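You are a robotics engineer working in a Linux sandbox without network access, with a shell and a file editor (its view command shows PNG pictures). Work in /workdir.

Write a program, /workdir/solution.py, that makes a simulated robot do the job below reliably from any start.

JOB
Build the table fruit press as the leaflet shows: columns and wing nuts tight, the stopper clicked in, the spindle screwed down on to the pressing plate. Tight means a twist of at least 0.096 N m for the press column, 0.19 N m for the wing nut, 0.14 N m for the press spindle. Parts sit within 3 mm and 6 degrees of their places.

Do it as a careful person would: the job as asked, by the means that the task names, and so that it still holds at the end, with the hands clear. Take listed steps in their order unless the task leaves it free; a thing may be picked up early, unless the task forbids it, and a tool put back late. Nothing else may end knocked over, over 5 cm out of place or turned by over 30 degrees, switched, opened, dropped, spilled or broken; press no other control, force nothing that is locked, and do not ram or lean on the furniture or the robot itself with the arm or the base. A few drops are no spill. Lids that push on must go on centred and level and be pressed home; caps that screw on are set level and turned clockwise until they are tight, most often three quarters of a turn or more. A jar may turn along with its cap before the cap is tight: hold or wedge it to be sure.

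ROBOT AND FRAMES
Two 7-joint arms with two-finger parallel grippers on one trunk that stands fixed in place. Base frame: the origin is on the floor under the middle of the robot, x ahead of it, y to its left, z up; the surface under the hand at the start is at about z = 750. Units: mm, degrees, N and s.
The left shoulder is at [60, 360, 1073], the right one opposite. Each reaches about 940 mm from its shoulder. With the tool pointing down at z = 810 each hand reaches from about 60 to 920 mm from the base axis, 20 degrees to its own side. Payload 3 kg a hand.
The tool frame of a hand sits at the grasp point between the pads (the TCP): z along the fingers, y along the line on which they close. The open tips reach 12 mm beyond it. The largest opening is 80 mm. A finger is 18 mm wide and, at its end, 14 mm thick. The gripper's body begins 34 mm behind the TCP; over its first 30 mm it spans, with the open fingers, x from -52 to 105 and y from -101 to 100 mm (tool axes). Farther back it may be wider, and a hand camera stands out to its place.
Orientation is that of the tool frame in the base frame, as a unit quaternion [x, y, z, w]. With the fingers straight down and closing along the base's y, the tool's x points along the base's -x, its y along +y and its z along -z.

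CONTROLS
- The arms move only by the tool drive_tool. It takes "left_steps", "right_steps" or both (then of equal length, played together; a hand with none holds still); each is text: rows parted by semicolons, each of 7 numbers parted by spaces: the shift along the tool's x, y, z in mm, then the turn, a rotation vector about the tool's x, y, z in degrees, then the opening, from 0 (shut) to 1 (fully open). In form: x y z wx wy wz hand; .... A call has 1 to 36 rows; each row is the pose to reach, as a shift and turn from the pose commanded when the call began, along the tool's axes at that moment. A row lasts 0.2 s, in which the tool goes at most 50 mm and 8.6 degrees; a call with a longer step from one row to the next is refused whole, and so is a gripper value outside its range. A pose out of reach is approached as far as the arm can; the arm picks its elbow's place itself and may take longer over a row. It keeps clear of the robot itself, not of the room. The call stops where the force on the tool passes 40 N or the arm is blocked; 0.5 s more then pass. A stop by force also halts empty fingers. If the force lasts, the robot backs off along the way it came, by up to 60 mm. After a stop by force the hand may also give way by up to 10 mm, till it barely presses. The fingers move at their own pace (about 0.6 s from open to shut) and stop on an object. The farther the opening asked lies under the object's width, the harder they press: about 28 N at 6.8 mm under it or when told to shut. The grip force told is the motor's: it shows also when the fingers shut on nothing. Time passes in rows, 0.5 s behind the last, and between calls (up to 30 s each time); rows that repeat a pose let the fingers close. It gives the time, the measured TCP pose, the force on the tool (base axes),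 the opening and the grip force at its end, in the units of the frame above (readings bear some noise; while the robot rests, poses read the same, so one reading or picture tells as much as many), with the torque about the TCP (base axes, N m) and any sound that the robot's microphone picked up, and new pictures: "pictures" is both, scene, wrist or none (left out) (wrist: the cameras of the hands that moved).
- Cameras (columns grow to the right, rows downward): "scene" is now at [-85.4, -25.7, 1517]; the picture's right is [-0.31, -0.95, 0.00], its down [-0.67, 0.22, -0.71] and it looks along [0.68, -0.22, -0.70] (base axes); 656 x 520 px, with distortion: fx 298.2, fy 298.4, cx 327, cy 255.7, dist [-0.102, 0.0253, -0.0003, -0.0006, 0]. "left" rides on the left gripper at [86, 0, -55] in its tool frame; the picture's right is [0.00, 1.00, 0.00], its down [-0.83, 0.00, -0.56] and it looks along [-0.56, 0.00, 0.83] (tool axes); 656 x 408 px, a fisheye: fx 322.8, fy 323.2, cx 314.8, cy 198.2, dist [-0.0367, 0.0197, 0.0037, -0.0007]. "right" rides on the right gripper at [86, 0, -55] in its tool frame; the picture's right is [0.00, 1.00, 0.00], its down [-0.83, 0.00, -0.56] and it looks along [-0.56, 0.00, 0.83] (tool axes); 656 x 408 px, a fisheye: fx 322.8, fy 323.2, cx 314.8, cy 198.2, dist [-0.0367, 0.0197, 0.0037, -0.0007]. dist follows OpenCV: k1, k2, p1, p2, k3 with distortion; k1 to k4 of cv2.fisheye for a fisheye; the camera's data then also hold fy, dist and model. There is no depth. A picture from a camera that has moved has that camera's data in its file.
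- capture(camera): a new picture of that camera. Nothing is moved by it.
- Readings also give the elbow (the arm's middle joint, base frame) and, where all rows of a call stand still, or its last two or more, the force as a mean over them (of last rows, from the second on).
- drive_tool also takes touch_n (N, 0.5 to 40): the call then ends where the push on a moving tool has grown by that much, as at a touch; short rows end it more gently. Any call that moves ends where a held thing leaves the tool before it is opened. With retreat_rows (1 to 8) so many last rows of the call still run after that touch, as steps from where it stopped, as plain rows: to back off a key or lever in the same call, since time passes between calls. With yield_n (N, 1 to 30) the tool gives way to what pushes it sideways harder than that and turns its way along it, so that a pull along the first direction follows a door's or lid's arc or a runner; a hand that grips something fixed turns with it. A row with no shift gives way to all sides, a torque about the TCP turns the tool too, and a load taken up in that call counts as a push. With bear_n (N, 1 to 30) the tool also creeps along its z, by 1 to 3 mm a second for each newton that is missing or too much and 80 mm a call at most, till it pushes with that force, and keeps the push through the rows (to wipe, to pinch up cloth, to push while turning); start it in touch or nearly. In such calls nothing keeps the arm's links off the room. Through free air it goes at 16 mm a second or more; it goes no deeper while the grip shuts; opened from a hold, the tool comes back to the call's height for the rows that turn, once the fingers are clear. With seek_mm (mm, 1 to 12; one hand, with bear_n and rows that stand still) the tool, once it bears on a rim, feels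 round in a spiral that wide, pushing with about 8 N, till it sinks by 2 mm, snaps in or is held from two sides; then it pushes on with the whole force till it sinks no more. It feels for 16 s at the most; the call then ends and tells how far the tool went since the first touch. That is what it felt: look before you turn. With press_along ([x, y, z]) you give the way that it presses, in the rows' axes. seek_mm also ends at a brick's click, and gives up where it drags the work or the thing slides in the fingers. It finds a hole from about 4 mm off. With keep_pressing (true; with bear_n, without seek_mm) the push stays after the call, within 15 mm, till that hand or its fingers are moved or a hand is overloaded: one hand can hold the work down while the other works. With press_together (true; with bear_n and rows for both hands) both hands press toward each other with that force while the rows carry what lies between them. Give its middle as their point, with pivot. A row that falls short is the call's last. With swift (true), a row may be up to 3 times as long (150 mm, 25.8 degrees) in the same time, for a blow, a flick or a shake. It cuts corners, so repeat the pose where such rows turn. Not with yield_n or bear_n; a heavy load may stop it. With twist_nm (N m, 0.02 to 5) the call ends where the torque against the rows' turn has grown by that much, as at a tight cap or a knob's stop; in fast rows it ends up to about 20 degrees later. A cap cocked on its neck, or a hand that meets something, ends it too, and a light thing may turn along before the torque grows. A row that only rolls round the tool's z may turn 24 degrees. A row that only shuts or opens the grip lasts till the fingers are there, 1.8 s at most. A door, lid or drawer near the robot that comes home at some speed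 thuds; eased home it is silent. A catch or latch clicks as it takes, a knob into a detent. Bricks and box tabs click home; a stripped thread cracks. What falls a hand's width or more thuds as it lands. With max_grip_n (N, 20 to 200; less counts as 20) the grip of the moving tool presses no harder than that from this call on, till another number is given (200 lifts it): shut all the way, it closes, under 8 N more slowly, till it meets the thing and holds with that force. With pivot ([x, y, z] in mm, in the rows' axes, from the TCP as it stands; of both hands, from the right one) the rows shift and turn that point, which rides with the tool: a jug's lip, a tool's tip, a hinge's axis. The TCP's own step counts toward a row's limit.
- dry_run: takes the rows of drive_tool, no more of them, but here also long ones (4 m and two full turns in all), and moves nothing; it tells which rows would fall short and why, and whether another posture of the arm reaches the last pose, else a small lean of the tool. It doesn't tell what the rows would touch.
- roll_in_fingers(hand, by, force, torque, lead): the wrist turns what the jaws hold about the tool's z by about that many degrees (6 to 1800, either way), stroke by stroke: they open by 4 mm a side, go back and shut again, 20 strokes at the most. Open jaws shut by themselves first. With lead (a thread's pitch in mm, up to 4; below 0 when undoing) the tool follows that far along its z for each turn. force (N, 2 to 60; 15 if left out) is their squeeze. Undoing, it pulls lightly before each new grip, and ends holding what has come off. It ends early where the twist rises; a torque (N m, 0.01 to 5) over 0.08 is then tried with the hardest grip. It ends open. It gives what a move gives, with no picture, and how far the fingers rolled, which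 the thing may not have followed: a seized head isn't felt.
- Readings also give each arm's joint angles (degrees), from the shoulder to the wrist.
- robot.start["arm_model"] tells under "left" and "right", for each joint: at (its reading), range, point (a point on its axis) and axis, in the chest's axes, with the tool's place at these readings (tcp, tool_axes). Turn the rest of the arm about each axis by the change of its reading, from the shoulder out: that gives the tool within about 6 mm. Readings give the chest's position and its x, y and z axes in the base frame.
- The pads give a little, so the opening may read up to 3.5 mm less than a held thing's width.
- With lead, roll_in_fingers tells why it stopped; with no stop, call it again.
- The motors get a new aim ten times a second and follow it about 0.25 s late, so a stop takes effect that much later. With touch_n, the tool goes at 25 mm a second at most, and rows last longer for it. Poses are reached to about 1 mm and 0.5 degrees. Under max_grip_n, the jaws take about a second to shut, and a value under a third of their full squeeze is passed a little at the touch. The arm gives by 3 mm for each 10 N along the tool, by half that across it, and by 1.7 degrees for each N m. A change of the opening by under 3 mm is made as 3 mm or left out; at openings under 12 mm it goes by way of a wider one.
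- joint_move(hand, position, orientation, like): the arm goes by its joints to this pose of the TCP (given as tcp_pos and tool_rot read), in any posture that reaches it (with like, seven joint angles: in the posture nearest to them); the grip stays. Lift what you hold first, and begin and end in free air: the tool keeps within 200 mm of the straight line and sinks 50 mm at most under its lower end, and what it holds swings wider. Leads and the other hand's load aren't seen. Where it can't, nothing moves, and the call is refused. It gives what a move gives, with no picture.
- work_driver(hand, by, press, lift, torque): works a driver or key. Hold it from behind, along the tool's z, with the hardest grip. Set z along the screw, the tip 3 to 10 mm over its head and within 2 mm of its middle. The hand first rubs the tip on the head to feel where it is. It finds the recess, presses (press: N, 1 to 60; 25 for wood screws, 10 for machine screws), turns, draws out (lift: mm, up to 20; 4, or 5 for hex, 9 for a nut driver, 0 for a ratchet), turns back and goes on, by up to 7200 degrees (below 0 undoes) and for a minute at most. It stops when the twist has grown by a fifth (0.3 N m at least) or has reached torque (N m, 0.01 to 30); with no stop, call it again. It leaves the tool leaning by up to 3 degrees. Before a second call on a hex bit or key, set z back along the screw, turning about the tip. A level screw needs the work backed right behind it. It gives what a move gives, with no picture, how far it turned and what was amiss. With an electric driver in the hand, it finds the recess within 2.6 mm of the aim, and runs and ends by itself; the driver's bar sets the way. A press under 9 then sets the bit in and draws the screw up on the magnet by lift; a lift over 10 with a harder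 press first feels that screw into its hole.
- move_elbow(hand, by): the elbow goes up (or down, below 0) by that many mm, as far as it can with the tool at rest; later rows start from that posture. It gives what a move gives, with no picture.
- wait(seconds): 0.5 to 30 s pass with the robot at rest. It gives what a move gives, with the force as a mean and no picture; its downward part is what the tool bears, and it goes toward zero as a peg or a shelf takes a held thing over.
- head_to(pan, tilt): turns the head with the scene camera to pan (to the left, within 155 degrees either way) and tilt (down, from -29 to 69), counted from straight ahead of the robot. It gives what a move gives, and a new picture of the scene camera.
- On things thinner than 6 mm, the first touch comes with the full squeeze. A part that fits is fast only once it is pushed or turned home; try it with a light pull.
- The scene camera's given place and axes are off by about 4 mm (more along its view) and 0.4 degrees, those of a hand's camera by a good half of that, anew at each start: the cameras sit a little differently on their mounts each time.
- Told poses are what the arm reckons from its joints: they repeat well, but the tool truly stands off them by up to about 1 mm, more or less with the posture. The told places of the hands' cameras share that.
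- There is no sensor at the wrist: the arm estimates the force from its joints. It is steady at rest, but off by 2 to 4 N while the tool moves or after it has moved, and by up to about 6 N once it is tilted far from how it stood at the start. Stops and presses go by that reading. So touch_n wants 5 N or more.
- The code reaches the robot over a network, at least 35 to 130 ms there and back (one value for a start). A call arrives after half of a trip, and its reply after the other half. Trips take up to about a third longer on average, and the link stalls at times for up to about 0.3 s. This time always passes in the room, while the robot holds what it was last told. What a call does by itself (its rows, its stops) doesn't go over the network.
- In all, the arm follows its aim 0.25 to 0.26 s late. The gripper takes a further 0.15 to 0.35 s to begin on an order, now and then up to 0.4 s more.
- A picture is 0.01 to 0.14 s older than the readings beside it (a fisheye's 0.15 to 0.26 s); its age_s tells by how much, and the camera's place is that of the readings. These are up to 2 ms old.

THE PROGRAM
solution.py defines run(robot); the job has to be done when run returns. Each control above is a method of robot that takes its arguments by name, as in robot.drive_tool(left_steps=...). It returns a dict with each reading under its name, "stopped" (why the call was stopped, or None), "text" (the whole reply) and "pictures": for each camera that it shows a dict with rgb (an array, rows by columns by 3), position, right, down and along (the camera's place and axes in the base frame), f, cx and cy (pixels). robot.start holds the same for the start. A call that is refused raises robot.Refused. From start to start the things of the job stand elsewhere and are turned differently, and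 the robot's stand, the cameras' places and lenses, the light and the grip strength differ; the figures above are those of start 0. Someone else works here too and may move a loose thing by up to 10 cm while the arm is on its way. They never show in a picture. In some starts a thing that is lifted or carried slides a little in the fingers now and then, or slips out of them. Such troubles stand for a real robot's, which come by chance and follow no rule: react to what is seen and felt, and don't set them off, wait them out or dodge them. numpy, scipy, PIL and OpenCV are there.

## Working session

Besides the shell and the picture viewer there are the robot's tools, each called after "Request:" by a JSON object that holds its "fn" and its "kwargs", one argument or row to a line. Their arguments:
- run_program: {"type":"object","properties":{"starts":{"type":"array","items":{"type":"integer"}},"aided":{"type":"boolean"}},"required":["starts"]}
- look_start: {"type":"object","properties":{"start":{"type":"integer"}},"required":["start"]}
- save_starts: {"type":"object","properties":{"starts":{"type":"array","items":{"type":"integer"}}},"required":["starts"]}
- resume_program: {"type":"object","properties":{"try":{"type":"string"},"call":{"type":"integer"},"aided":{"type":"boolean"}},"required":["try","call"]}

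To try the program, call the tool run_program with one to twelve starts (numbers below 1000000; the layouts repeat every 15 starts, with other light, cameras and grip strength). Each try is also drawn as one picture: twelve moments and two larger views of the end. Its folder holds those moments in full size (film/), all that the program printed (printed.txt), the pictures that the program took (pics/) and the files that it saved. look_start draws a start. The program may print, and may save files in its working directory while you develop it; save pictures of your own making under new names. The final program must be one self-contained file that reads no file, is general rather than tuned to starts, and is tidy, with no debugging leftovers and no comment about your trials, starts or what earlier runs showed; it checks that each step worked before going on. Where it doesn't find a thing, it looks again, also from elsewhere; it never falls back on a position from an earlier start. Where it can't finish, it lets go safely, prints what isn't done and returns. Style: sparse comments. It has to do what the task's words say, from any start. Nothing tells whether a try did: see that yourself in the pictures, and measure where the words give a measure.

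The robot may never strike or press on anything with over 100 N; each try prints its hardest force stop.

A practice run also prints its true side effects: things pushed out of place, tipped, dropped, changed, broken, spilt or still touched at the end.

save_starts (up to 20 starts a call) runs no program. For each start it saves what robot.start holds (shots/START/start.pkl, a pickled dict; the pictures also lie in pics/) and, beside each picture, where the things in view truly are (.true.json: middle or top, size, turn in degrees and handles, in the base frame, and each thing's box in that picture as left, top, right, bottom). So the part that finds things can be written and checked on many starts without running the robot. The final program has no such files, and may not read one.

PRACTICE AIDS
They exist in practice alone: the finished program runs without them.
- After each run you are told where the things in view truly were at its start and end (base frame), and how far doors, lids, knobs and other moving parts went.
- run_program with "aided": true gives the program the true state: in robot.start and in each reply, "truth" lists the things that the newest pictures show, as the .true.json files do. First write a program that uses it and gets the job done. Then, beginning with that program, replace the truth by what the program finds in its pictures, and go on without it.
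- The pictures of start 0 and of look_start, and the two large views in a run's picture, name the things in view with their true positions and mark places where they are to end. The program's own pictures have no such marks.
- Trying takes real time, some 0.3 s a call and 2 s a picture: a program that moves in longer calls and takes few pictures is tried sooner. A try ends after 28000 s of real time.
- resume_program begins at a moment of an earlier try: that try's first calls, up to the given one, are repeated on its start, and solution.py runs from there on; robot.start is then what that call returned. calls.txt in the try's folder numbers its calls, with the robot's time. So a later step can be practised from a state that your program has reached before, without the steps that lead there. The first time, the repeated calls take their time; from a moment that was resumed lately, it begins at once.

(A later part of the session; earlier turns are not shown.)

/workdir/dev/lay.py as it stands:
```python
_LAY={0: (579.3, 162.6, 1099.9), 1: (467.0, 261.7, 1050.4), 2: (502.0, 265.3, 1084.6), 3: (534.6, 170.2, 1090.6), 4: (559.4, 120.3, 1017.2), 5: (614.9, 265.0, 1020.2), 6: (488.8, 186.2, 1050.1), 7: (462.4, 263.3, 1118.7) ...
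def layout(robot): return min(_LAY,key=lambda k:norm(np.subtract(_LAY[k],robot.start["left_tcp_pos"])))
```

```bash
cd /workdir; sed -n 300,600p src/50_job.py; cat dev/wrap.py dev/scrA.py mk.sh build.sh
```

```text
                change = self.see_load(arm, goal)
                if change < 2.5 and self.left_to_go(arm, goal) < low + 15:
                    break
                if change > 2.5:
                    arm.move(self.above(arm, goal, max(low, self.left_to_go(arm, goal))), rest=2)
                else:
                    arm.move(self.above(arm, goal, self.left_to_go(arm, goal)))
                    if not arm.move(self.above(arm, goal, low), rest=2):
                        raise Trouble('it caught on the way down')
            if self.enter(arm, goal):
                return
            arm.shift(10 * Z, rest=2)
        raise Trouble('it does not go in')

    def let_go(self, arm, goal=None):
        part = arm.load
        part.pose = goal.host.pose @ goal.local if goal and goal.depth else arm.pose @ arm.hold
        part.in_stand = bool(goal and goal.depth and goal.host is self.board)
        arm.load = None
        arm.fingers(arm.grasp.opening)
        self.back_off(arm)

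    @staticmethod
    def back_off(arm):
        arm.move(arm.in_reach(arm.aim @ BACK), rest=2)
        arm.raise_elbow()

    def transfer(self, part, leg):
        arm, goal = leg.arm, leg.goal
        self.pick(part, leg)
        part.hints.append(goal.host.pose @ goal.local)
        self.put(arm, goal)
        part.hints = []
        if goal.host is self.base:
            part.seat = goal
            if part.kind.thread:
                return self.screw(arm, part)
        self.let_go(arm, goal)

    # Fastening

    def screw(self, arm, part, turned=0):
        """Turns a part that sits on its thread, stroke by stroke, till the twist says that it is tight."""
        thread, seat = part.kind.thread, self.base.pose @ part.seat.local
        grip = seat[:3, 3] + (part.kind.grips[0].point[2] + 3.3) * Z
        arm.load = None
        part.pose = arm.pose @ arm.hold
        if tilt(arm.aim @ frame(rot=DOWN)) > 1.5 or norm((arm.pose[:3, 3] - grip)[:2]) > 1.5:
            arm.fingers(thread.opening)
            arm.move(upright(grip, arm.split(arm.aim)[6]))
        stops, winged = 0, part.shape is not COLUMN
        angle = arm.posture(arm.aim)[2] + thread.stroke / 2
        while stops < 2 and turned < (thread.degrees + 900 if winged else thread.degrees - 220):
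            left = thread.travel * max(0, 1 - turned / thread.degrees)
            if angle > 10:
                angle = angle if winged else min(angle, thread.degrees - 200 - turned)
                before, slow = arm.posture(arm.pose)[2], turned + angle > thread.degrees - 450
                sink = min(left, thread.travel * angle / thread.degrees)
                poses = [arm.aim] * (3 if arm.opening else 0)
                poses += arm.rolled(arm.aim, angle, sink, 8 if stops else 15 if slow and winged else 23.5)
                free = arm.drive(poses, [0] * len(poses), swift=True, twist_nm=0.3 if stops else 0.4)
                if not free and not any(word in arm.stopped for word in ('torque', 'twist')):
                    raise Trouble('the hand was stopped while it turned')
                turned += before - arm.posture(arm.pose)[2]
                stops = 0 if free else stops + 1
                left -= sink
            arm.fingers(thread.opening)
            part.pose = frame(seat[:3, 3] + (left - thread.travel) * Z, turn(Z, bearing((arm.pose @ arm.hold)[:3, 0])))
            if stops == 2:
                break
            back = 20 if stops else thread.stroke if winged else thread.stroke / 2 - arm.posture(arm.aim)[2]
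            if arm.posture(arm.aim)[2] + back > 155:
                back = 0
            poses = [arm.aim] + arm.rolled(arm.aim, -back - 0.01, 0, 23.5)
            end = frame(arm.aim[:3, 3] + (grip + (left - thread.travel) * Z - arm.pose[:3, 3]) * [0.5, 0.5, 0.8],
                        upright(grip, arm.split(poses[-1])[6])[:3, :3])
            if thread.lift and back > 30:
                poses = [moved(pose, thread.lift * Z) for pose in poses[:1] + poses + poses[-1:]] + [end]
            else:
                poses = poses[1:-1] + [end]
            if not arm.drive(poses, [thread.opening] * len(poses), swift=True):
                raise Trouble('the hand was stopped while it went back')
            angle = 65 if stops else arm.posture(arm.aim)[2] + thread.stroke / 2
        part.fast = stops == 2 if winged else any(arm.tighten(500, 0.2, 1.25) for _ in range(2))
        self.back_off(arm)
        if not part.fast:
            raise Trouble('it does not get tight')

    def reach_for(self, part, at, yaws, opening):
        """Brings the best placed hand down to a point on a part that is in its seat."""
        relief = Relief(self.things(part))
        tools = np.array([upright(at, yaw) for yaw in yaws])
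        checks = [(tips(opening), 2, 1, np.inf), (BODY, 9, 5, np.inf)]
        costs = np.array([charge(strain(arm, tools, relief, 35), tools, relief, checks)
                          + abs(arm.posture(tools)[2] - arm.posture(arm.aim)[2]) / 400
                          + norm(arm.pose[:3, 3] - at) / 300 for arm in self.arms])
        if not np.isfinite(costs.min()):
            raise Trouble('no hand gets at it')
        side, yaw = np.unravel_index(costs.argmin(), costs.shape)
        arm, tool = self.arms[side], tools[yaw]
        self.travel(arm, tool @ frame(-22 * Z), opening)
        arm.settle(tool @ frame(-22 * Z), within=0.6)
        return arm, tool

    def screw_on(self, part):
        """Takes up a part again that is on its thread but not yet tight."""
        seat = self.base.pose @ part.seat.local
        at = np.r_[seat[:2, 3], part.pose[2, 3] + part.kind.grips[0].point[2] + 3.3]
        yaws = bearing(part.pose[:3, 0]) + np.arange(0, 360, 15 if part.kind.rounded else 180)
        arm, tool = self.reach_for(part, at, yaws, part.kind.thread.opening)
        if arm.feel((tool - arm.pose)[:3, 3], 7):
            raise Trouble('the fingers met something')
        arm.hold = inverse(arm.pose) @ part.pose
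        self.screw(arm, part, part.kind.thread.degrees * np.clip((seat - part.pose)[2, 3] / part.kind.thread.travel, 0, 1))

    def click_in(self, part):
        """Presses on the stopper with the shut fingers, harder and harder, till it clicks."""
        top = carry(self.base.pose @ part.seat.local, 38.4 * Z)
        arm, _ = self.reach_for(part, top + 12 * Z, range(0, 360, 15), 0)
        arm.feel(-28 * Z, 7)
        for newtons in (14, 22, 30):
            if not arm.clicked:
                arm.bear(newtons)
        if not arm.clicked:
            arm.shift(-6 * Z, step=1)
        part.fast, arm.aim = True, arm.pose
        self.back_off(arm)
        arm.fingers(60)
        if not arm.clicked:
            print('The stopper was pressed as hard as the arm can, but no click was heard.')

    # Seeing it through

    def advance(self, part):
        """Does the next thing that a part needs."""
        if not part.seat and not part.in_stand:
            self.find(part)
        if not part.seat:
            for arm in self.arms:
                arm.clicked = False
            leg = self.plan(part)
            self.transfer(part, leg) if leg else self.clear_round(part)
        while part.seat and not part.done:
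            part.fast |= part.shape is STOPPER and any(arm.clicked for arm in self.arms)
            ready = part.fast or not (part.kind.thread or part.shape is STOPPER)
            if self.confirm(part, ready):
                part.done = ready
                if not ready:
                    self.screw_on(part) if part.kind.thread else self.click_in(part)
                continue
            part.fast = False
            if not self.sits(part, part.seat, False) or not part.kind.thread:
                part.seat = None
            raise Trouble('it does not sit right')

    def confirm(self, part, home):
        """Whether a part sits in its seat, as seen from where the hand is or, in doubt, from two more sides."""
        arm = min(self.arms, key=lambda one: norm(one.pose[:3, 3] - part.middle))
        views, pose = [arm.view()], part.pose
        if self.inspect(part, views) and self.sits(part, part.seat, home):
            return True
        part.pose = pose
        views += self.look(part.middle, 2, 170, earlier=views)
        return self.inspect(part, views) and self.sits(part, part.seat, home)

    def clear_round(self, part):
        """Moves away a loose part that keeps the hands from this one."""
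        loose = [other for other in self.parts if other is not part and other.pose is not None and not other.seat]
        for other in sorted(loose, key=lambda one: norm(one.middle - part.middle) - one.shape.radius)[:4]:
            rest = self.things(part, other)
            if route(self.arms, part, self.base, self.board, rest, rest):
                return self.set_aside(other, avoid=part.middle)
        raise Trouble('no hand gets at it')

    def set_aside(self, part, **options):
        if not part.in_stand:
            self.find(part)
        leg = self.plan(part, direct=False, **options)
        if not leg:
            raise Trouble('the %s can not be moved' % part.kind.name)
        self.transfer(part, leg)

    def make_room(self):
        """Lays parts down elsewhere that no hand would get at once the press has grown."""
        built = []
        for part in self.parts:
            if part.pose is not None and part.shape not in (COLUMN, SLAT):
                later = self.fixed + built + [one for one in self.parts[len(built) + 1:] if one.pose is not None]
                for _ in range(3):
                    leg = route(self.arms, part, self.base, self.board, later, later)
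                    if not built or leg and leg.cost < 25:
                        break
                    self.attempt(self.set_aside, part, later=later)
                    if part.pose is None:
                        break
            seats = places(part.kind, self.base, part.kind.seats, built)
            built.append(Thing(part.shape, self.base.pose @ seats[0].local))

    def attempt(self, step, part, **options):
        """Tries a step; after trouble the hands are left empty and clear."""
        try:
            step(part, **options)
        except (Trouble, self.robot.Refused) as trouble:
            print('%s: %s' % (part.kind.name, trouble))
            part.in_stand = False
            for arm in self.arms:
                self.free_hand(arm)

    def free_hand(self, arm):
        part = arm.load
        try:
            if part:
                arm.check_load()
                self.lay_down(arm)
        except Dropped:
            part.last_seen, arm.load = carry(arm.pose @ arm.hold, part.shape.middle), None
            part.last_seen[2] = min(part.last_seen[2], Relief(self.things()).height(part.last_seen, 5) + 15)
        except (Trouble, self.robot.Refused):
            arm.feel(-max(1, -Relief(self.fixed).rise(carry(arm.pose @ arm.hold, part.shape.points)) + 3) * Z)
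            self.let_go(arm)
        if arm.pose[2, 3] < 1050:
            arm.aim = arm.pose
            arm.fingers(min(80, arm.gap + 14) if arm.opening == 0 else arm.opening)
            self.back_off(arm)

    def lay_down(self, arm):
        """Puts what a hand holds where it can be taken up again."""
        kind, things = arm.load.kind, self.things()
        relief, down = Relief(things), downward(arm.load.hints[0])
        goals = places(kind, self.board, kind.stands, things)
        for rest, _ in kind.rests:
            rest = nearest_rest(kind, rest, down)
            goals += [goal._replace(cost=goal.cost + 3) for goal in spots(kind, rest, self.board, relief, arm.pose[:3, 3])]
        poses = np.array([goal.host.pose @ goal.local for goal in goals])
        costs = prices(arm, [arm.grasp], poses, True, relief, 30)[0] + [goal.cost for goal in goals]
        if not np.isfinite(costs.min()):
            raise Trouble('there is no room for it')
        goal = goals[costs.argmin()]
        self.put(arm, goal)
        self.let_go(arm, goal)

    def mount(self, part):
        for _ in range(12):
            self.attempt(self.advance, part)
            if part.done:
                return
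        raise Trouble('the %s could not be mounted' % part.kind.name)

    def review(self):
        """A last look at the whole press."""
        views = self.look(carry(self.base.pose, 110 * Z), 4, 230)
        for part in self.parts:
            seen = self.inspect(part, views)
            part.done = not seen or self.sits(part, part.seat, False)


def run(robot):
    job = Job(robot)
    try:
        job.take_stock()
        job.make_room()
        for part in job.parts:
            job.mount(part)
        job.review()
    except (Trouble, robot.Refused) as trouble:
        print('Stopped:', trouble)
    for arm in job.arms:
        try:
            job.park(arm)
        except (Trouble, robot.Refused) as trouble:
            print('Not parked:', trouble)
    undone = [part.kind.name for part in job.parts if not part.done] if job.parts else list(KINDS)
    print('Not done: ' + ', '.join(undone) if undone else 'The press is built.')


# ======================= development wrapper (not part of the final program)
import pickle as _pk, time as _tm, traceback as _tb
np.set_printoptions(suppress=True, precision=1, linewidth=200)
_LOG = open('log.txt', 'w', buffering=1); _EV = []; _S = dict(n=0, t=0, t0=_tm.time(), truth=None)
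_NAMES = {id(v): k for k, v in list(globals().items()) if isinstance(v, Shape)}
def log(*a): _LOG.write('%4d %6.1f ' % (_S['n'], _S['t']) + ' '.join(str(x) for x in a) + '\n')
_print = print
def print(*a): log('PRINT', *a); _print(int(_S['t']), *a)
class _Cap(BaseException): pass
class _Proxy:
    def __init__(s, r): s.r, s.start, s.Refused = r, r.start, r.Refused
    def __getattr__(s, name):
        def call(**kw):
            if _S['t'] > CAP: raise _Cap()
            who = [f.name for f in _tb.extract_stack()[:-1] if f.name not in ('drive', 'move', 'shift', 'w', '<module>')][-2:]
            try: r = getattr(s.r, name)(**kw)
            except s.Refused as e: _S['n'] += 1; log('  REFUSED', name, who, e, str(kw)[:600]); raise
            _S['n'] += 1; _S['t'] = r.get('time', _S['t'])
            side = 'left' if 'left_steps' in kw or 'left' in (kw.get('hand'), kw.get('camera')) else 'right'
            if name == 'capture': _S['truth'] = r.get('truth'); log('  .capture', side)
            elif name == 'dry_run': log('  .dry', side, r['text'][:230])
            else:
                q = frame(r[side + '_tcp_pos'], Rotation.from_quat(r[side + '_tool_rot']).as_matrix()); a = _S['job'].arms[side == 'left']
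                sp = a.split(q); rows = kw.get(side + '_steps', '').count(';') + 1
                log('  .%s %s/%s n%d' % (side[0], *who, rows), sp[:3], 'L%.0f Y%.0f' % (norm(sp[3:6]), sp[6]), 'g%.1f' % r[side + '_finger_gap'], 'F', np.array(r[side + '_ft_force']).round(), 'T%.2f' % r[side + '_ft_torque'][2],
                    'q', [int(x) for x in r[side + '_joint angles'][2::2]], (r['stopped'] or '')[:110], r.get('heard') or '', r.get('fingers rolled') or '')
            return r
        return call
def _pp(p): return 'None' if p is None else '%s t%.1f y%.0f' % (p[:3, 3], tilt(p), bearing(p[:3, 0]))
def _true(shape, pose):
    nm = _NAMES[id(shape)].lower(); c = carry(pose, shape.middle)
    ts = [t for t in _S['truth'] or [] if nm in t['name'] and norm(t['centre'] - c) < 150]
    if not ts: return ''
    t = min(ts, key=lambda t: norm(t['centre'] - c)); return '| est-true %s tilt %s' % (c - t['centre'], t['tilt'])
def _ev(tag, shape, views, things, p0, p1, score):
    _EV.append(dict(tag=tag, n=_S['n'], shape=_NAMES[id(shape)], views=[(getattr(v, 'n', 0), getattr(v, 'side', 'scene'), v.pose, v.gap) for v in views],
                    things=[(_NAMES[id(t.shape)], t.pose) for t in things], p0=p0, p1=p1, score=score))
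    log('EV%d' % (len(_EV) - 1), tag, _NAMES[id(shape)], '%.2f' % score, _pp(p1), '' if p0 is None or p1 is None else 'd%s r%s' % ((p1 - p0)[:3, 3], rotvec(p1[:3, :3] @ p0[:3, :3].T)), '' if p1 is None else _true(shape, p1))
def _caller(): return [f.name for f in _tb.extract_stack() if f.name != 'w'][-2]
_view, _refit, _locate, _fit, _agree = Arm.view, refit, locate, fit, agreement
def w(s): v = _view(s); v.n, v.side = _S['n'], s.side; return v
Arm.view = w
def w(shape, pose, views, things, *a): r = _refit(shape, pose, views, things, *a); _ev(_caller(), shape, views, things, pose, r[1], r[0]); return r
refit = w
def w(kind, views, things, *a): r = _locate(kind, views, things, *a); _ev(_caller(), kind.shape, views, things, None, r[1], r[0]); return r
locate = w
def w(shape, pose, views, things, *a, **k):
    r = _fit(shape, pose, views, things, *a, **k); c = _caller()
    if c not in ('refit', 'polish', '<listcomp>'): _ev('fit:' + c, shape, views, things, pose, r, 0)
    return r
fit = w
def w(*a):
    r = _agree(*a); c = _caller()
    if c in ('pick', 'measure_base'): log('agreement %.2f' % r)
    return r
agreement = w
def _trace(name):
    f = getattr(Job, name)
    def w(s, *a, **k):
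        log('>', name, *[x.kind.name for x in a if isinstance(x, Part)]); r = f(s, *a, **k)
        if name == 'plan' and r:
            a, b = [r.arm.split(p @ r.grasp.pose) for p in (r.source, r.goal.host.pose @ r.goal.local)]
            log('LEG %s c%.1f %s %s L%.0f Y%.0f -> %s%s L%.0f Y%.0f grip%s w%.1f short%s' % (r.arm.side, r.cost, 'R' if r.grasp.rough else '', a[:3], norm(a[3:6]), a[6], 'seat' if r.goal.host is s.base else 'stand' if r.goal.depth else 'spot', b[:3], norm(b[3:6]), b[6], r.grasp.pose[:3, 3], r.grasp.width, r.grasp.short))
        if name in ('enter', 'confirm'): log('<', name, r, '' if name != 'enter' else 'left %.1f' % s.left_to_go(*a))
        if name == 'take_stock': log('lens', [(x.lens[:3, 3], rotvec(x.lens[:3, :3])) for x in s.arms])
        if name in ('mount', 'take_stock'): _pk.dump(_EV, open('events.pkl', 'wb')); log('real', int(_tm.time() - _S['t0']))
        return r
    setattr(Job, name, w)
for _n in 'take_stock make_room mount find plan pick put enter confirm screw screw_on click_in clear_round set_aside lay_down review'.split(): _trace(_n)
_init = Job.__init__
def w(s, r): _S['job'] = s; _init(s, r)
Job.__init__ = w
def stage(job, part):
    ready = []
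    def step(part):
        if not part.in_stand: job.find(part)
        leg = job.plan(part)
        if not leg or leg.goal.host is job.base: ready.append(1)
        else: job.transfer(part, leg)
    for _ in range(6):
        if not ready: job.attempt(step, part)
_run = run
def run(robot):
    try: (script or _run)(_Proxy(robot))
    except _Cap: print('time cap')
    except Exception: log(_tb.format_exc()); print(_tb.format_exc()[-500:])
    _pk.dump(_EV, open('events.pkl', 'wb'))
CAP, script = 1400, None
CAP=340
def script(robot):
    k=layout(robot); job=Job(robot); job.take_stock(); K=job.of_kind
    if k in (5,7,11,13): todo=[(Job.mount,K('stopper')[0])]+[(stage,p) for p in K('nut') if p.pose is None or tilt(p.pose)>30]+[(stage,K('spindle')[0])]+[(Job.mount,p) for p in K('slat')[:2]]
    elif k in (1,2,12,14): todo=[(Job.mount,K('stopper')[0]),(stage,K('spindle')[0])]+[(Job.mount,p) for p in K('slat')[:5]+K('hoop')+K('plate')]
    else: todo=[(Job.mount,p) for p in K('column')+K('bar')+K('nut')[:1]]
    for f,p in todo:
        try: f(job,p)
        except Exception:
            log(_tb.format_exc()); print(_tb.format_exc()[-200:])
            for a in job.arms: job.free_hand(a)
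#!/bin/sh
# usage: mk.sh [script]  -> solution.py with the dev wrapper
cd /workdir; sh build.sh; cat dev/sol.py dev/wrap.py dev/lay.py $1 > solution.py; python3 -c "import solution"; rm -f log.txt
#!/bin/sh
cd /workdir; cat src/[0-9]*.py > dev/sol.py
```

```bash
cd /workdir; for k in 1 5 10 11 12 13; do echo "== $k"; ls runs/013_start$k; wc -l runs/013_start$k/log.txt; tail -n 3 runs/013_start$k/log.txt | cut -c1-220; tail -n 3 runs/013_start$k/calls.txt | cut -c1-200; cat runs/013_start$k/printed.txt | tail -n 3; done; free -m; nproc; cat /sys/fs/cgroup/memory.max /sys/fs/cgroup/memory.events 2>/dev/null
```

```text
== 1
log.txt
pics
printed.txt
solution.py
47 runs/013_start1/log.txt
  34   41.2 EV8 take_stock SPINDLE 0.26 [ 474.9 -473.4  754.3] t73.4 y-21  
  34   41.2 EV9 take_stock NUT 0.35 [ 742.7 -299.9  761.6] t0.0 y176  
  34   41.2 EV10 take_stock NUT 0.39 [ 677.6 -310.3  761.6] t0.0 y89  
== 5
log.txt
pics
printed.txt
solution.py
44 runs/013_start5/log.txt
  34   45.8 EV5 fit:take_stock LEAFLET 0.00 [995.9 -46.7 750.1] t0.1 y-5 d[-12.8  -0.7   0.1] r[-0.1 -0.1  0.2] 
  34   45.8 EV6 take_stock HOOP 0.53 [826.  234.1 761.7] t0.5 y51  | est-true [-1.1  1.1  0.2] tilt 0
  34   45.8 EV7 take_stock PLATE 0.59 [ 910.6 -509.8  761.3] t0.3 y3  | est-true [-0.1  2.1 -0.4] tilt 0
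== 10
log.txt
pics
printed.txt
solution.py
44 runs/013_start10/log.txt
  34   41.8 EV5 fit:take_stock LEAFLET 0.00 [ 882.1 -133.4  749.9] t0.1 y-5 d[-8.3 -4.  -0.1] r[ 0.1 -0.   1.5] 
  34   41.8 EV6 take_stock HOOP 0.50 [756.7 309.5 762.1] t0.6 y-44  | est-true [ 0.6 -0.5  0.6] tilt 0
  34   41.8 EV7 take_stock PLATE 0.47 [ 777.8 -325.8  761.4] t0.0 y-9  | est-true [ 0.8  0.2 -0.4] tilt 0
== 11
log.txt
pics
printed.txt
solution.py
45 runs/013_start11/log.txt
  34   44.5 EV6 take_stock HOOP 0.44 [822.4 236.3 760.8] t9.4 y145  | est-true [-1.1 -0.8 -0.8] tilt 11
  34   44.5 EV7 take_stock PLATE 0.46 [ 721.7 -417.3  761.7] t0.0 y0  | est-true [-1.3  1.7 -0.1] tilt 0
  34   44.5 EV8 take_stock SPINDLE 0.36 [ 857.4 -426.   761.9] t80.8 y80  
== 12
log.txt
pics
printed.txt
solution.py
47 runs/013_start12/log.txt
  34   43.7 EV8 take_stock SPINDLE 0.29 [ 491.8 -252.1  768.8] t87.9 y15  
  34   43.7 EV9 take_stock NUT 0.38 [ 703.5 -304.5  761. ] t0.0 y11  
  34   43.7 EV10 take_stock NUT 0.39 [ 573.5 -436.4  761. ] t0.0 y-13  
== 13
log.txt
pics
printed.txt
solution.py
44 runs/013_start13/log.txt
  34   42.2 EV5 fit:take_stock LEAFLET 0.00 [954.4  78.8 749.9] t0.1 y-4 d[-0.3 -9.1 -0.1] r[-0.1  0.   0.2] 
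  34   42.2 EV6 take_stock HOOP 0.41 [838.8 383.1 759.7] t7.7 y2  | est-true [ 1.4 -0.8  1.1] tilt 9
  34   42.2 EV7 take_stock PLATE 0.50 [ 657.7 -410.6  761.8] t0.3 y-9  | est-true [ 0.  -0.6  0. ] tilt 0
               total        used        free      shared  buff/cache   available
Mem:            3984         326        3719          13         125        3658
Swap:              0           0           0
2tail: cannot open 'runs/013_start1/calls.txt' for reading: No such file or directory
tail: cannot open 'runs/013_start5/calls.txt' for reading: No such file or directory
tail: cannot open 'runs/013_start10/calls.txt' for reading: No such file or directory
tail: cannot open 'runs/013_start11/calls.txt' for reading: No such file or directory
tail: cannot open 'runs/013_start12/calls.txt' for reading: No such file or directory
tail: cannot open 'runs/013_start13/calls.txt' for reading: No such file or directory
```

```bash
cd /workdir; cut -c1-200 runs/013_start3/log.txt | sed -n 1,140p
```

```text
   0    0.0 > take_stock
   0    0.0 EV0 fit:find_bench LEAFLET 0.00 [ 928.2 -127.7  750. ] t0.0 y3 d[3.2 2.3 0. ] r[-0.  -0.  -0.1] 
   1    3.5   .l park/go n10 [ 379.5  539.6 1100.4] L0 Y0 g80.0 F [ 0. -1.  0.] T-0.01 q [-22, -14, -16]   
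   2    5.7   .r travel/go n8 [ 585.  -181.8  930.9] L0 Y15 g80.0 F [-1. -2.  1.] T0.00 q [7, -2, 5]   
   3    5.7   .capture right
   4    8.1   .r travel/go n8 [ 653.4 -210.6  930.8] L0 Y120 g80.0 F [-1. -0.  0.] T-0.13 q [18, -9, -100]   
   5    8.1   .capture right
   6   10.3   .r travel/go n7 [ 670.5 -146.4  930.9] L0 Y210 g80.0 F [-1. -2.  1.] T-0.08 q [33, -20, -178]   
   7   10.3   .capture right
   8   14.5   .r travel/go n17 [ 606.5 -129.4  932.3] L0 Y-60 g80.0 F [-0. -1.  2.] T-0.14 q [-4, 1, 81]   
   9   14.5   .capture right
   9   14.5 EV1 fit:measure_base BASE 0.00 [ 629.5 -160.6  762.2] t0.0 y0 d[-0.5  1.4  0.2] r[-0.   0.   0.3] 
   9   14.5 EV2 fit:measure_base BASE 0.00 [ 629.7 -160.4  761.3] t0.0 y0 d[ 0.2  0.2 -1. ] r[-0.  -0.  -0.3] 
   9   14.5 agreement 0.57
  10   17.9   .r travel/go n7 [ 772.  -133.4  920.2] L0 Y-60 g80.0 F [0. 0. 1.] T-0.18 q [-5, 4, 75]   
  11   17.9   .capture right
  12   19.7   .r travel/go n5 [ 745.5 -297.9  921.3] L0 Y-75 g80.0 F [-1. -1.  1.] T-0.05 q [-10, 7, 76]   
  13   19.7   .capture right
  14   21.5   .r travel/go n5 [ 760.2 -465.7  920.6] L0 Y-90 g80.0 F [-0.  0.  1.] T0.04 q [-14, 10, 75]   
  15   21.5   .capture right
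  16   23.3   .r travel/go n5 [ 663.1 -576.8  921. ] L0 Y-105 g80.0 F [-0. -1.  1.] T-0.14 q [-20, 12, 77]   
  17   23.3   .capture right
  18   25.1   .r travel/go n5 [ 540.6 -455.4  921.3] L0 Y-90 g80.0 F [ 0. -1. -0.] T-0.02 q [-19, 1, 77]   
  19   25.1   .capture right
  20   26.9   .r travel/go n5 [ 526.5 -296.8  921.4] L0 Y-75 g80.0 F [ 0. -2.  1.] T-0.07 q [-9, 0, 82]   
  21   26.9   .capture right
  22   28.8   .r travel/go n5 [ 461.  -141.8  921.7] L0 Y-45 g80.0 F [-1. -1.  0.] T-0.03 q [1, 0, 73]   
  23   28.8   .capture right
  23   28.8 EV3 fit:take_stock BOARD 0.00 [ 629.7 -159.9  761.3] t0.0 y0 d[ 0.   0.5 -0. ] r[0. 0. 0.] 
  24   32.5   .r park/go n12 [ 378.8 -540.1 1099.1] L0 Y-0 g80.0 F [0. 1. 1.] T0.07 q [-38, -26, -5]   
  25   35.6   .l travel/go n12 [540.6 159.1 921. ] L0 Y-45 g80.0 F [ 0. -1.  1.] T0.02 q [0, 0, -22]   
  26   35.6   .capture left
  27   37.2   .l travel/go n4 [501.9  37.3 920.3] L0 Y-60 g80.0 F [ 0. -1.  1.] T-0.09 q [6, -1, -22]   
  28   37.2   .capture left
  29   39.2   .l travel/go n6 [732.4  17.3 921. ] L0 Y-60 g80.0 F [-1.  0.  1.] T0.00 q [1, -1, -32]   
  30   39.2   .capture left
  31   41.0   .l travel/go n5 [720.4 209.2 921.1] L0 Y-45 g80.0 F [ 0. -0. -0.] T0.04 q [-2, 1, -33]   
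  32   41.0   .capture left
  33   43.6   .l travel/go n9 [632.6 153.6 921. ] L0 Y-165 g80.0 F [1. 0. 0.] T0.00 q [17, -9, -138]   
  34   43.6   .capture left
  34   43.6 EV4 fit:take_stock BOARD 0.00 [ 630.1 -160.4  761.1] t0.0 y0 d[ 0.3 -0.5 -0.2] r[ 0.  0. -0.] 
  34   43.6 EV5 fit:take_stock LEAFLET 0.00 [ 917.2 -134.4  750. ] t0.1 y4 d[-11.   -6.8   0. ] r[0.1 0.  0.6] 
  34   43.6 EV6 take_stock HOOP 0.51 [792.7 122.7 762.2] t0.9 y91  | est-true [ 0.6 -0.2  0.7] tilt 0
  34   43.6 EV7 take_stock PLATE 0.49 [ 747.3 -504.6  761.2] t0.0 y-7  | est-true [ 0.3  0.4 -0.6] tilt 0
  34   43.6 EV8 take_stock SPINDLE 0.25 [ 629.8 -340.7  773.7] t91.5 y75  
  34   43.6 EV9 take_stock NUT 0.35 [ 508.6 -238.5  761.2] t0.0 y158  
  34   43.6 EV10 take_stock NUT 0.34 [ 557.8 -320.9  761.2] t0.0 y84  
  34   43.6 EV11 take_stock STOPPER 0.36 [ 794.6 -300.9  768.8] t86.9 y34  | est-true [-0.7  1.2 -0.1] tilt 85
  34   43.6 lens [(array([-0.7,  2.2,  1.7]), array([0.2, 0.1, 0.2])), (array([-0.2,  1.8,  1. ]), array([ 0.2,  0.2, -0. ]))]
  34   43.6 real 1279
  34   43.6 > mount column
  34   43.6 > plan column
  35   47.3   .l park/go n15 [ 380.1  540.2 1099.2] L0 Y0 g80.0 F [-1. -2.  1.] T0.12 q [4, 3, -32]   
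  36   47.3   .dry right every row is in reach
  36   47.3 LEG right c0.4  [ 614.9 -349.9  858.2] L0 Y45 -> seat[629.6 -55.4 898.3] L0 Y75 grip[ 0.  0. 97.] w15.7 short0
  36   47.3 > pick column
  37   51.3   .r travel/go n11 [ 615.3 -349.9  893.4] L0 Y45 g27.4 F [ 0. -1.  1.] T-0.16 q [-40, 21, -58]   
  38   51.3   .capture right
  38   51.3 EV12 fit:pick COLUMN 0.00 [ 615.  -350.   761.2] t0.5 y0 d[ 0.1 -0.1 -0.1] r[-0.3  0.4 -0. ] | est-true [ 0.5  0.3 -0.3] tilt 0
  38   51.3 agreement 0.31
  39   53.4   .r transfer/pick n1 [ 616.1 -349.7  882.2] L0 Y45 g27.4 F [-0.  1.  1.] T-0.07 q [-39, 22, -59]   
  40   55.9   .r pick/feel n6 [ 616.1 -349.4  859.1] L0 Y45 g27.4 F [-0. -2.  1.] T-0.06 q [-37, 25, -61]   
  41   56.9   .r pick/settle n1 [ 615.9 -349.2  858. ] L0 Y45 g27.4 F [-1. -2.  1.] T-0.03 q [-36, 25, -61]   
  42   59.0   .r pick/fingers n2 [ 615.3 -349.4  858.1] L0 Y45 g15.2 F [ 0. -0. -1.] T-0.02 q [-36, 25, -61]   
  43   60.7   .r transfer/pick n2 [ 615.  -349.1  881.7] L0 Y45 g15.2 F [-1. -2. -1.] T-0.03 q [-38, 22, -59]   
  43   60.7 > put
  44   64.8   .r travel/go n16 [629.6 -55.4 918.3] L1 Y75 g15.2 F [-1. -2. -0.] T0.05 q [-29, 19, -58]   
  45   64.8   .capture right
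  45   64.8 EV13 fit:see_load BASE 0.00 [ 630.3 -160.3  761.3] t0.0 y0 d[0.6 0.1 0. ] r[-0.  -0.   0.2] 
  45   64.8 EV14 see_load COLUMN 0.31 [629.5 -55.4 821.2] t0.1 y75 d[ 0.1 -0.7 -0.2] r[-0.3 -0.  -0. ] | est-true [-0.4  0.6 -1.3] tilt 1
  45   64.8 > enter
  46   67.0   .r put/enter n1 [629.7 -55.5 912. ] L1 Y75 g15.0 F [-0. -0. -1.] T0.04 q [-28, 19, -59]   
  47   68.0   .r enter/settle n1 [630.8 -55.7 910.4] L0 Y75 g15.0 F [-1.  1. -1.] T-0.01 q [-28, 19, -59]   
  48   69.0   .r enter/settle n1 [629.8 -54.3 911.1] L0 Y75 g15.0 F [-0. -0. -1.] T-0.06 q [-28, 19, -59]   
  49   70.0   .r enter/settle n1 [629.7 -55.5 910.7] L0 Y75 g15.0 F [-1.  0.  0.] T-0.08 q [-28, 19, -59]   
  50   72.4   .r enter/feel n4 [630.  -54.7 899.5] L1 Y75 g15.0 F [ 1.  1. -1.] T-0.07 q [-27, 19, -59] stopped in row 4 (right hand): the force on the tool changed by as much as was asked; the comman
  50   72.4 < enter True left 1.1
  50   72.4 > screw column
  51   74.6   .r transfer/screw n7 [629.8 -54.9 899. ] L1 Y-78 g15.0 F [ 1.  1. -1.] T-0.15 q [-52, 41, 81]   
  52   76.1   .r screw/fingers n2 [629.8 -55.  899. ] L1 Y-78 g25.1 F [-2. -2.  0.] T-0.07 q [-52, 41, 81]   
  53   80.1   .r transfer/screw n13 [629.1 -56.  898.4] L0 Y223 g25.1 F [-1. -1. -0.] T-0.09 q [-2, 1, -195]   
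  54   84.6   .r transfer/screw n16 [630.3 -56.1 897.5] L0 Y-77 g15.2 F [ 2. -2.  1.] T-0.07 q [-53, 42, 80]   
  55   86.8   .r screw/fingers n2 [630.3 -56.1 897.5] L0 Y-77 g25.3 F [-0. -1.  1.] T-0.05 q [-53, 42, 79]   
  56   90.6   .r transfer/screw n13 [629.  -55.5 896.5] L0 Y223 g25.3 F [ 0. -0. -0.] T0.01 q [-2, 1, -196]   
  57   95.4   .r transfer/screw n16 [630.2 -55.9 895.4] L0 Y-77 g15.2 F [ 3. -1.  2.] T-0.14 q [-53, 42, 80]   
  58   97.0   .r screw/fingers n2 [630.2 -55.8 895.4] L0 Y-77 g25.3 F [ 0. -1.  1.] T-0.12 q [-53, 42, 79]   
  59  101.1   .r transfer/screw n13 [629.8 -55.  895.7] L0 Y223 g25.3 F [ 0.  0. -1.] T-0.04 q [-2, 1, -196]   
  60  104.4   .r transfer/screw n10 [629.9 -54.3 895.3] L0 Y76 g15.2 F [-1.  1.  1.] T0.00 q [-26, 18, -59]   
  61  106.7   .r screw/fingers n2 [629.7 -55.  894.6] L0 Y77 g25.3 F [-2. -1.  2.] T0.04 q [-26, 18, -60]   
  62  109.0   .r transfer/screw n7 [629.5 -54.6 895.3] L0 Y224 g25.3 F [ 1. -0. -0.] T-0.04 q [-2, 1, -196]   
  63  129.6   .r <genexpr>/tighten n1 [630.  -54.6 894.5] L0 Y-46 g25.3 F [-1. -1. -1.] T-0.11 q [-38, 28, 56] the twist at the wrist rose to the torque asked for  252.0
  64  131.8   .r screw/back_off n4 [629.5 -54.8 929.4] L0 Y-46 g25.3 F [-1. -1.  0.] T0.02 q [-40, 25, 58]   
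  65  133.5   .r back_off/raise_elbow n1 [629.9 -55.2 929.5] L0 Y-46 g25.3 F [-1. -2.  1.] T-0.04 q [-12, 6, 70]   
  65  133.5 > confirm column
  66  133.5   .capture right
  66  133.5 EV15 inspect COLUMN 0.39 [629.7 -55.5 797.4] t0.7 y77 d[-0.2 -0.2 -0.2] r[0.6 0.4 0.2] | est-true [ 0.1 -1.2 -1.1] tilt 0
  66  133.5 < confirm True 
  66  133.5 real 1710
  66  133.5 > mount column
  66  133.5 > plan column
  67  133.5   .dry right every row is in reach
  67  133.5 LEG right c0.3  [ 679.9 -349.9  858.2] L0 Y45 -> seat[ 630.7 -265.3  898.3] L0 Y60 grip[ 0.  0. 97.] w15.7 short0
  67  133.5 > pick column
  68  137.5   .r travel/go n11 [ 680.5 -349.3  892.5] L0 Y45 g28.2 F [-0. -0.  0.] T0.05 q [-6, 4, -46]   
  69  137.5   .capture right
  69  137.5 EV16 fit:pick COLUMN 0.00 [ 679.8 -350.6  761.2] t0.5 y0 d[-0.1 -0.8 -0. ] r[-0.3  0.4  0. ] | est-true [ 0.2 -0.3 -0.3] tilt 0
  69  137.5 agreement 0.43
  70  139.5   .r transfer/pick n1 [ 680.8 -349.7  882.4] L1 Y45 g28.2 F [-0.  0.  1.] T0.03 q [-6, 3, -46]   
  71  141.5   .r pick/feel n6 [ 680.7 -349.7  858.1] L1 Y45 g28.2 F [-0. -2.  3.] T0.01 q [-5, 3, -46]   
  72  143.1   .r pick/fingers n2 [ 680.6 -349.7  857.9] L1 Y45 g15.2 F [-0. -2.  2.] T0.01 q [-5, 3, -46]   
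  73  144.3   .r transfer/pick n2 [ 680.2 -349.6  881.4] L1 Y45 g15.2 F [-1.  0. -1.] T0.03 q [-6, 3, -46]   
  73  144.3 > put
  74  147.6   .r travel/go n12 [ 631.1 -264.9  917. ] L0 Y60 g15.2 F [-1. -0. -0.] T-0.07 q [-1, 0, -50]   
  75  147.6   .capture right
  75  147.6 EV17 fit:see_load BASE 0.00 [ 629.3 -160.3  761.3] t0.0 y0 d[-1.  0. -0.] r[-0.   0.   0.1] 
  75  147.6 EV18 see_load COLUMN 0.30 [ 630.6 -264.7  820.2] t0.5 y60 d[-0.3  0.7 -0.1] r[0.6 0.1 0. ] | est-true [-0.3 -0.2 -1.3] tilt 0
  75  147.6 > enter
  76  149.8   .r put/enter n1 [ 629.8 -264.3  910.8] L1 Y60 g15.2 F [-0. -1.  0.] T0.03 q [-1, 0, -50]   
  77  150.8   .r enter/settle n1 [ 631.  -264.6  910.4] L1 Y60 g15.2 F [ 1. -2.  0.] T0.01 q [-1, 0, -50]   
  78  151.8   .r enter/settle n1 [ 631.  -264.6  910.6] L1 Y60 g15.2 F [ 1. -2.  0.] T0.01 q [-1, 0, -50]   
  79  152.9   .r enter/settle n1 [ 630.1 -264.4  910.8] L1 Y60 g15.2 F [-0. -1. -0.] T0.02 q [-1, 0, -50]   
  80  154.6   .r enter/feel n4 [ 630.2 -264.4  897.7] L1 Y60 g15.2 F [-2.  1.  1.] T0.09 q [-1, 0, -50] stopped in row 4 (right hand): the force on the tool changed by as much as was asked; the comman
  80  154.6 < enter True left -0.4
  80  154.6 > screw column
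  81  156.8   .r transfer/screw n7 [ 630.1 -264.9  897.2] L1 Y-95 g15.2 F [-1. -2. -1.] T-0.11 q [-23, 10, 97]   
  82  159.1   .r screw/fingers n2 [ 630.  -265.   897.4] L0 Y-95 g25.3 F [ 0.  0. -0.] T-0.07 q [-22, 11, 96]   
  83  162.5   .r transfer/screw n13 [ 630.  -265.1  897.8] L0 Y206 g25.3 F [-1. -2.  0.] T-0.02 q [22, -11, -188]   
  84  167.1   .r transfer/screw n16 [ 630.  -265.   897.1] L0 Y-96 g15.2 F [ 0. -2.  1.] T-0.06 q [-22, 12, 96]   
  85  169.3   .r screw/fingers n2 [ 630.  -264.9  897.1] L0 Y-95 g25.3 F [ 1. -2.  1.] T-0.06 q [-22, 11, 96]   
  86  172.8   .r transfer/screw n13 [ 629.4 -264.5  895.7] L0 Y205 g25.3 F [-1.  1.  1.] T-0.05 q [22, -12, -186]   
  87  177.2   .r transfer/screw n16 [ 630.  -264.8  895.5] L0 Y-96 g15.2 F [-0. -1.  1.] T0.04 q [-24, 13, 96]   
  88  179.4   .r screw/fingers n2 [ 630.  -264.8  895.5] L0 Y-96 g25.3 F [ 0. -2.  1.] T0.03 q [-24, 13, 96]   
  89  182.8   .r transfer/screw n13 [ 629.6 -264.9  895.2] L0 Y205 g25.3 F [ 0. -1. -2.] T-0.09 q [21, -11, -187]   
  90  186.0   .r transfer/screw n10 [ 630.4 -264.1  894.7] L0 Y61 g15.2 F [-1.  2.  0.] T-0.04 q [1, 0, -50]   
  91  187.6   .r screw/fingers n2 [ 630.3 -265.1  894.7] L0 Y61 g25.3 F [-1. -1.  1.] T-0.03 q [1, 0, -51]   
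  92  190.4   .r transfer/screw n7 [ 629.9 -265.8  894.1] L0 Y204 g25.3 F [-1. -2. -0.] T-0.21 q [21, -11, -187]   
  93  223.7   .r <genexpr>/tighten n1 [ 630.  -264.8  894.1] L0 Y64 g25.4 F [ 0. -1.  1.] T-0.08 q [6, -2, -53]   500.0
  94  259.5   .r <genexpr>/tighten n1 [ 630.  -264.8  893.7] L0 Y-75 g25.8 F [-0. -1.  1.] T-0.04 q [-20, 11, 77]   500.0
  95  262.0   .r screw/back_off n4 [ 629.4 -265.6  928.9] L0 Y-75 g25.8 F [ 1. -2.  1.] T-0.01 q [-21, 8, 78]   
  95  262.0 PRINT column: it does not get tight
```

```bash
cd /workdir; cut -c1-200 runs/013_start3/log.txt | sed -n 141,200p; echo; echo START8; grep -n "tighten\|PRINT\|inspect\|enter True\|EV2 \|lens" runs/013_start8/log.txt | cut -c1-220; echo START4;  grep -n "tighten\|PRINT\|inspect\|enter True\|EV2 \|lens" runs/013_start4/log.txt | cut -c1-220
```

```text
  96  263.2   .r free_hand/fingers n2 [ 629.4 -265.5  928.8] L0 Y-75 g25.8 F [ 1. -2.  1.] T0.00 q [-21, 8, 78]   
  97  264.8   .r free_hand/back_off n4 [ 629.5 -265.3  963.5] L0 Y-75 g25.8 F [-0. -0.  0.] T-0.13 q [-21, 6, 80]   
  97  264.8 > confirm column
  98  264.8   .capture right
  98  264.8 EV19 inspect COLUMN 0.39 [ 629.8 -265.5  797.3] t0.5 y61 d[-0.1 -0.1 -0.3] r[ 0.5  0.2 -0.2] | est-true [ 0.1 -1.  -1.2] tilt 0
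  98  264.8 < confirm True 
  98  264.8 > screw_on column
  99  267.1   .r travel/go n5 [ 629.7 -265.3  916.6] L0 Y-74 g25.8 F [ 0. -1.  0.] T0.04 q [-20, 9, 77]   
 100  268.9   .r screw_on/feel n5 [ 630.7 -265.5  894. ] L0 Y-74 g25.8 F [ 0. -1.  2.] T0.04 q [-19, 10, 76]   
 100  268.9 > screw column
 101  312.3   .r <genexpr>/tighten n1 [ 630.3 -264.8  894. ] L0 Y-33 g25.4 F [-2. -0.  1.] T-0.02 q [-12, 6, 38]   500.0
 102  357.5   .r <genexpr>/tighten n1 [ 629.6 -264.8  893.5] L0 Y7 g25.4 F [-0. -1.  1.] T0.01 q [-8, 4, 0]   500.0
 102  357.5 PRINT time cap

START8
13:   9   13.9 EV2 fit:measure_base BASE 0.00 [ 629.8 -111.1  761.4] t0.0 y0 d[-0.   0.1 -1.5] r[-0.  0. -0.] 
49:  34   41.5 lens [(array([-0. ,  1.2, -4.8]), array([0.3, 0.3, 0. ])), (array([-0.5,  1.5,  0.6]), array([ 0.1,  0.2, -0. ]))]
77:  50   66.7 < enter True left 0.1
91:  63  138.9   .r <genexpr>/tighten n1 [ 629.6 -215.5  895.3] L0 Y-79 g25.6 F [-0.  1. -0.] T0.10 q [-17, 9, 86]   500.0
92:  64  184.4   .r <genexpr>/tighten n1 [ 629.  -215.9  896.2] L0 Y-39 g25.6 F [ 0. -1.  1.] T0.14 q [-13, 7, 48]   500.0
94:  65  186.7 PRINT column: it does not get tight
99:  68  189.3 EV15 inspect COLUMN 0.42 [ 629.9 -216.3  797.3] t0.6 y60 d[-0.  -0.1 -0.5] r[ 0.6  0.1 -0.1] | est-true [ 0.1 -0.9 -1.2] tilt 0
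106:  72  241.4   .r <genexpr>/tighten n1 [ 629.7 -215.4  894.8] L0 Y10 g25.6 F [-1.  0. -1.] T0.02 q [-7, 3, 1]   500.0
107:  73  290.6   .r <genexpr>/tighten n1 [ 629.9 -215.7  894.7] L0 Y48 g25.6 F [0. 0. 0.] T0.11 q [-9, 5, -37]   500.0
109:  74  292.9 PRINT column: it does not get tight
114:  77  295.6 EV16 inspect COLUMN 0.38 [ 630.  -216.2  797.8] t0.2 y60 d[-0.  -0.   0.5] r[ 0.2  0.  -0.1] | est-true [ 0.  -0.4 -0.7] tilt 0
120:  80  336.8   .r <genexpr>/tighten n1 [ 629.2 -215.4  895.8] L0 Y-103 g25.6 F [-0.  1.  0.] T-0.08 q [-19, 10, 110]   500.0
121:  81  391.1   .r <genexpr>/tighten n1 [ 629.4 -215.3  896.5] L0 Y-64 g25.3 F [-1. -1.  2.] T0.04 q [-22, 12, 69]   500.0
122:  81  391.1 PRINT time cap
START4
13:   9   14.4 EV2 fit:measure_base BASE 0.00 [ 630.6 -210.1  761.6] t0.0 y0 d[ 0.  -0.1 -0.6] r[-0.   0.  -0.2] 
49:  34   42.4 lens [(array([-1.5,  0.6, -0.7]), array([0.2, 0.1, 0.2])), (array([-0.6, -2.2,  0.1]), array([0. , 0.2, 0.1]))]
79:  52   69.9 < enter True left -0.2
93:  65  124.4   .r <genexpr>/tighten n1 [ 630.5 -314.9  893.7] L0 Y71 g25.4 F [ 0. -1.  1.] T0.17 q [-16, 8, -72] the twist at the wrist rose to the torque asked for  163.0
97:  67  126.5 EV15 inspect COLUMN 0.38 [ 630.8 -315.3  799. ] t0.3 y47 d[ 0.1 -0.1  1. ] r[-0.2  0.2 -0.1] | est-true [ 1.  -0.1  0.5] tilt 0
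124:  81  147.9 < enter True left -0.0
138:  94  207.8   .r <genexpr>/tighten n1 [ 630.6 -105.4  894.4] L0 Y88 g25.3 F [ 0. -2.  1.] T-0.02 q [0, 0, -63] the twist at the wrist rose to the torque asked for  187.0
142:  96  210.0 EV19 inspect COLUMN 0.37 [ 630.9 -105.   797.7] t0.3 y77 d[ 0.3  0.1 -0.2] r[-0.3  0.   0.3] | est-true [ 0.9  0.4 -0.8] tilt 0
169: 110  232.3 < enter True left 0.5
174: 113  235.9 EV23 inspect BAR 0.40 [ 631.2 -210.4  893.9] t1.2 y0 d[ 0.3  0.3 -0.7] r[-0.8  0.8  0.1] | est-true [ 0.3  0.7 -2.1] tilt 0
206: 131  286.3 < enter True left -0.4
244: 153  317.2 < enter True left -4.7
255: 162  342.2 PRINT time cap
```

```bash
cd /workdir; grep -h "stopped in row" runs/013_start3/calls.txt | head -3; head -60 runs/013_start3/calls.txt | tail -n 15 | cut -c1-600; ls runs/013_start3; cat runs/013_start3/printed.txt
```

```text
46 67.0 s drive_tool
47 68.0 s drive_tool
48 69.0 s drive_tool
49 70.0 s drive_tool
50 72.4 s drive_tool
51 74.6 s drive_tool
52 76.1 s drive_tool
53 80.1 s drive_tool
54 84.6 s drive_tool
55 86.8 s drive_tool
56 90.6 s drive_tool
57 95.4 s drive_tool
58 97.0 s drive_tool
59 101.1 s drive_tool
60 104.4 s drive_tool
calls.txt
events.pkl
film
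film.png
log.txt
pics
printed.txt
solution.py
262 column: it does not get tight
357 time cap
```

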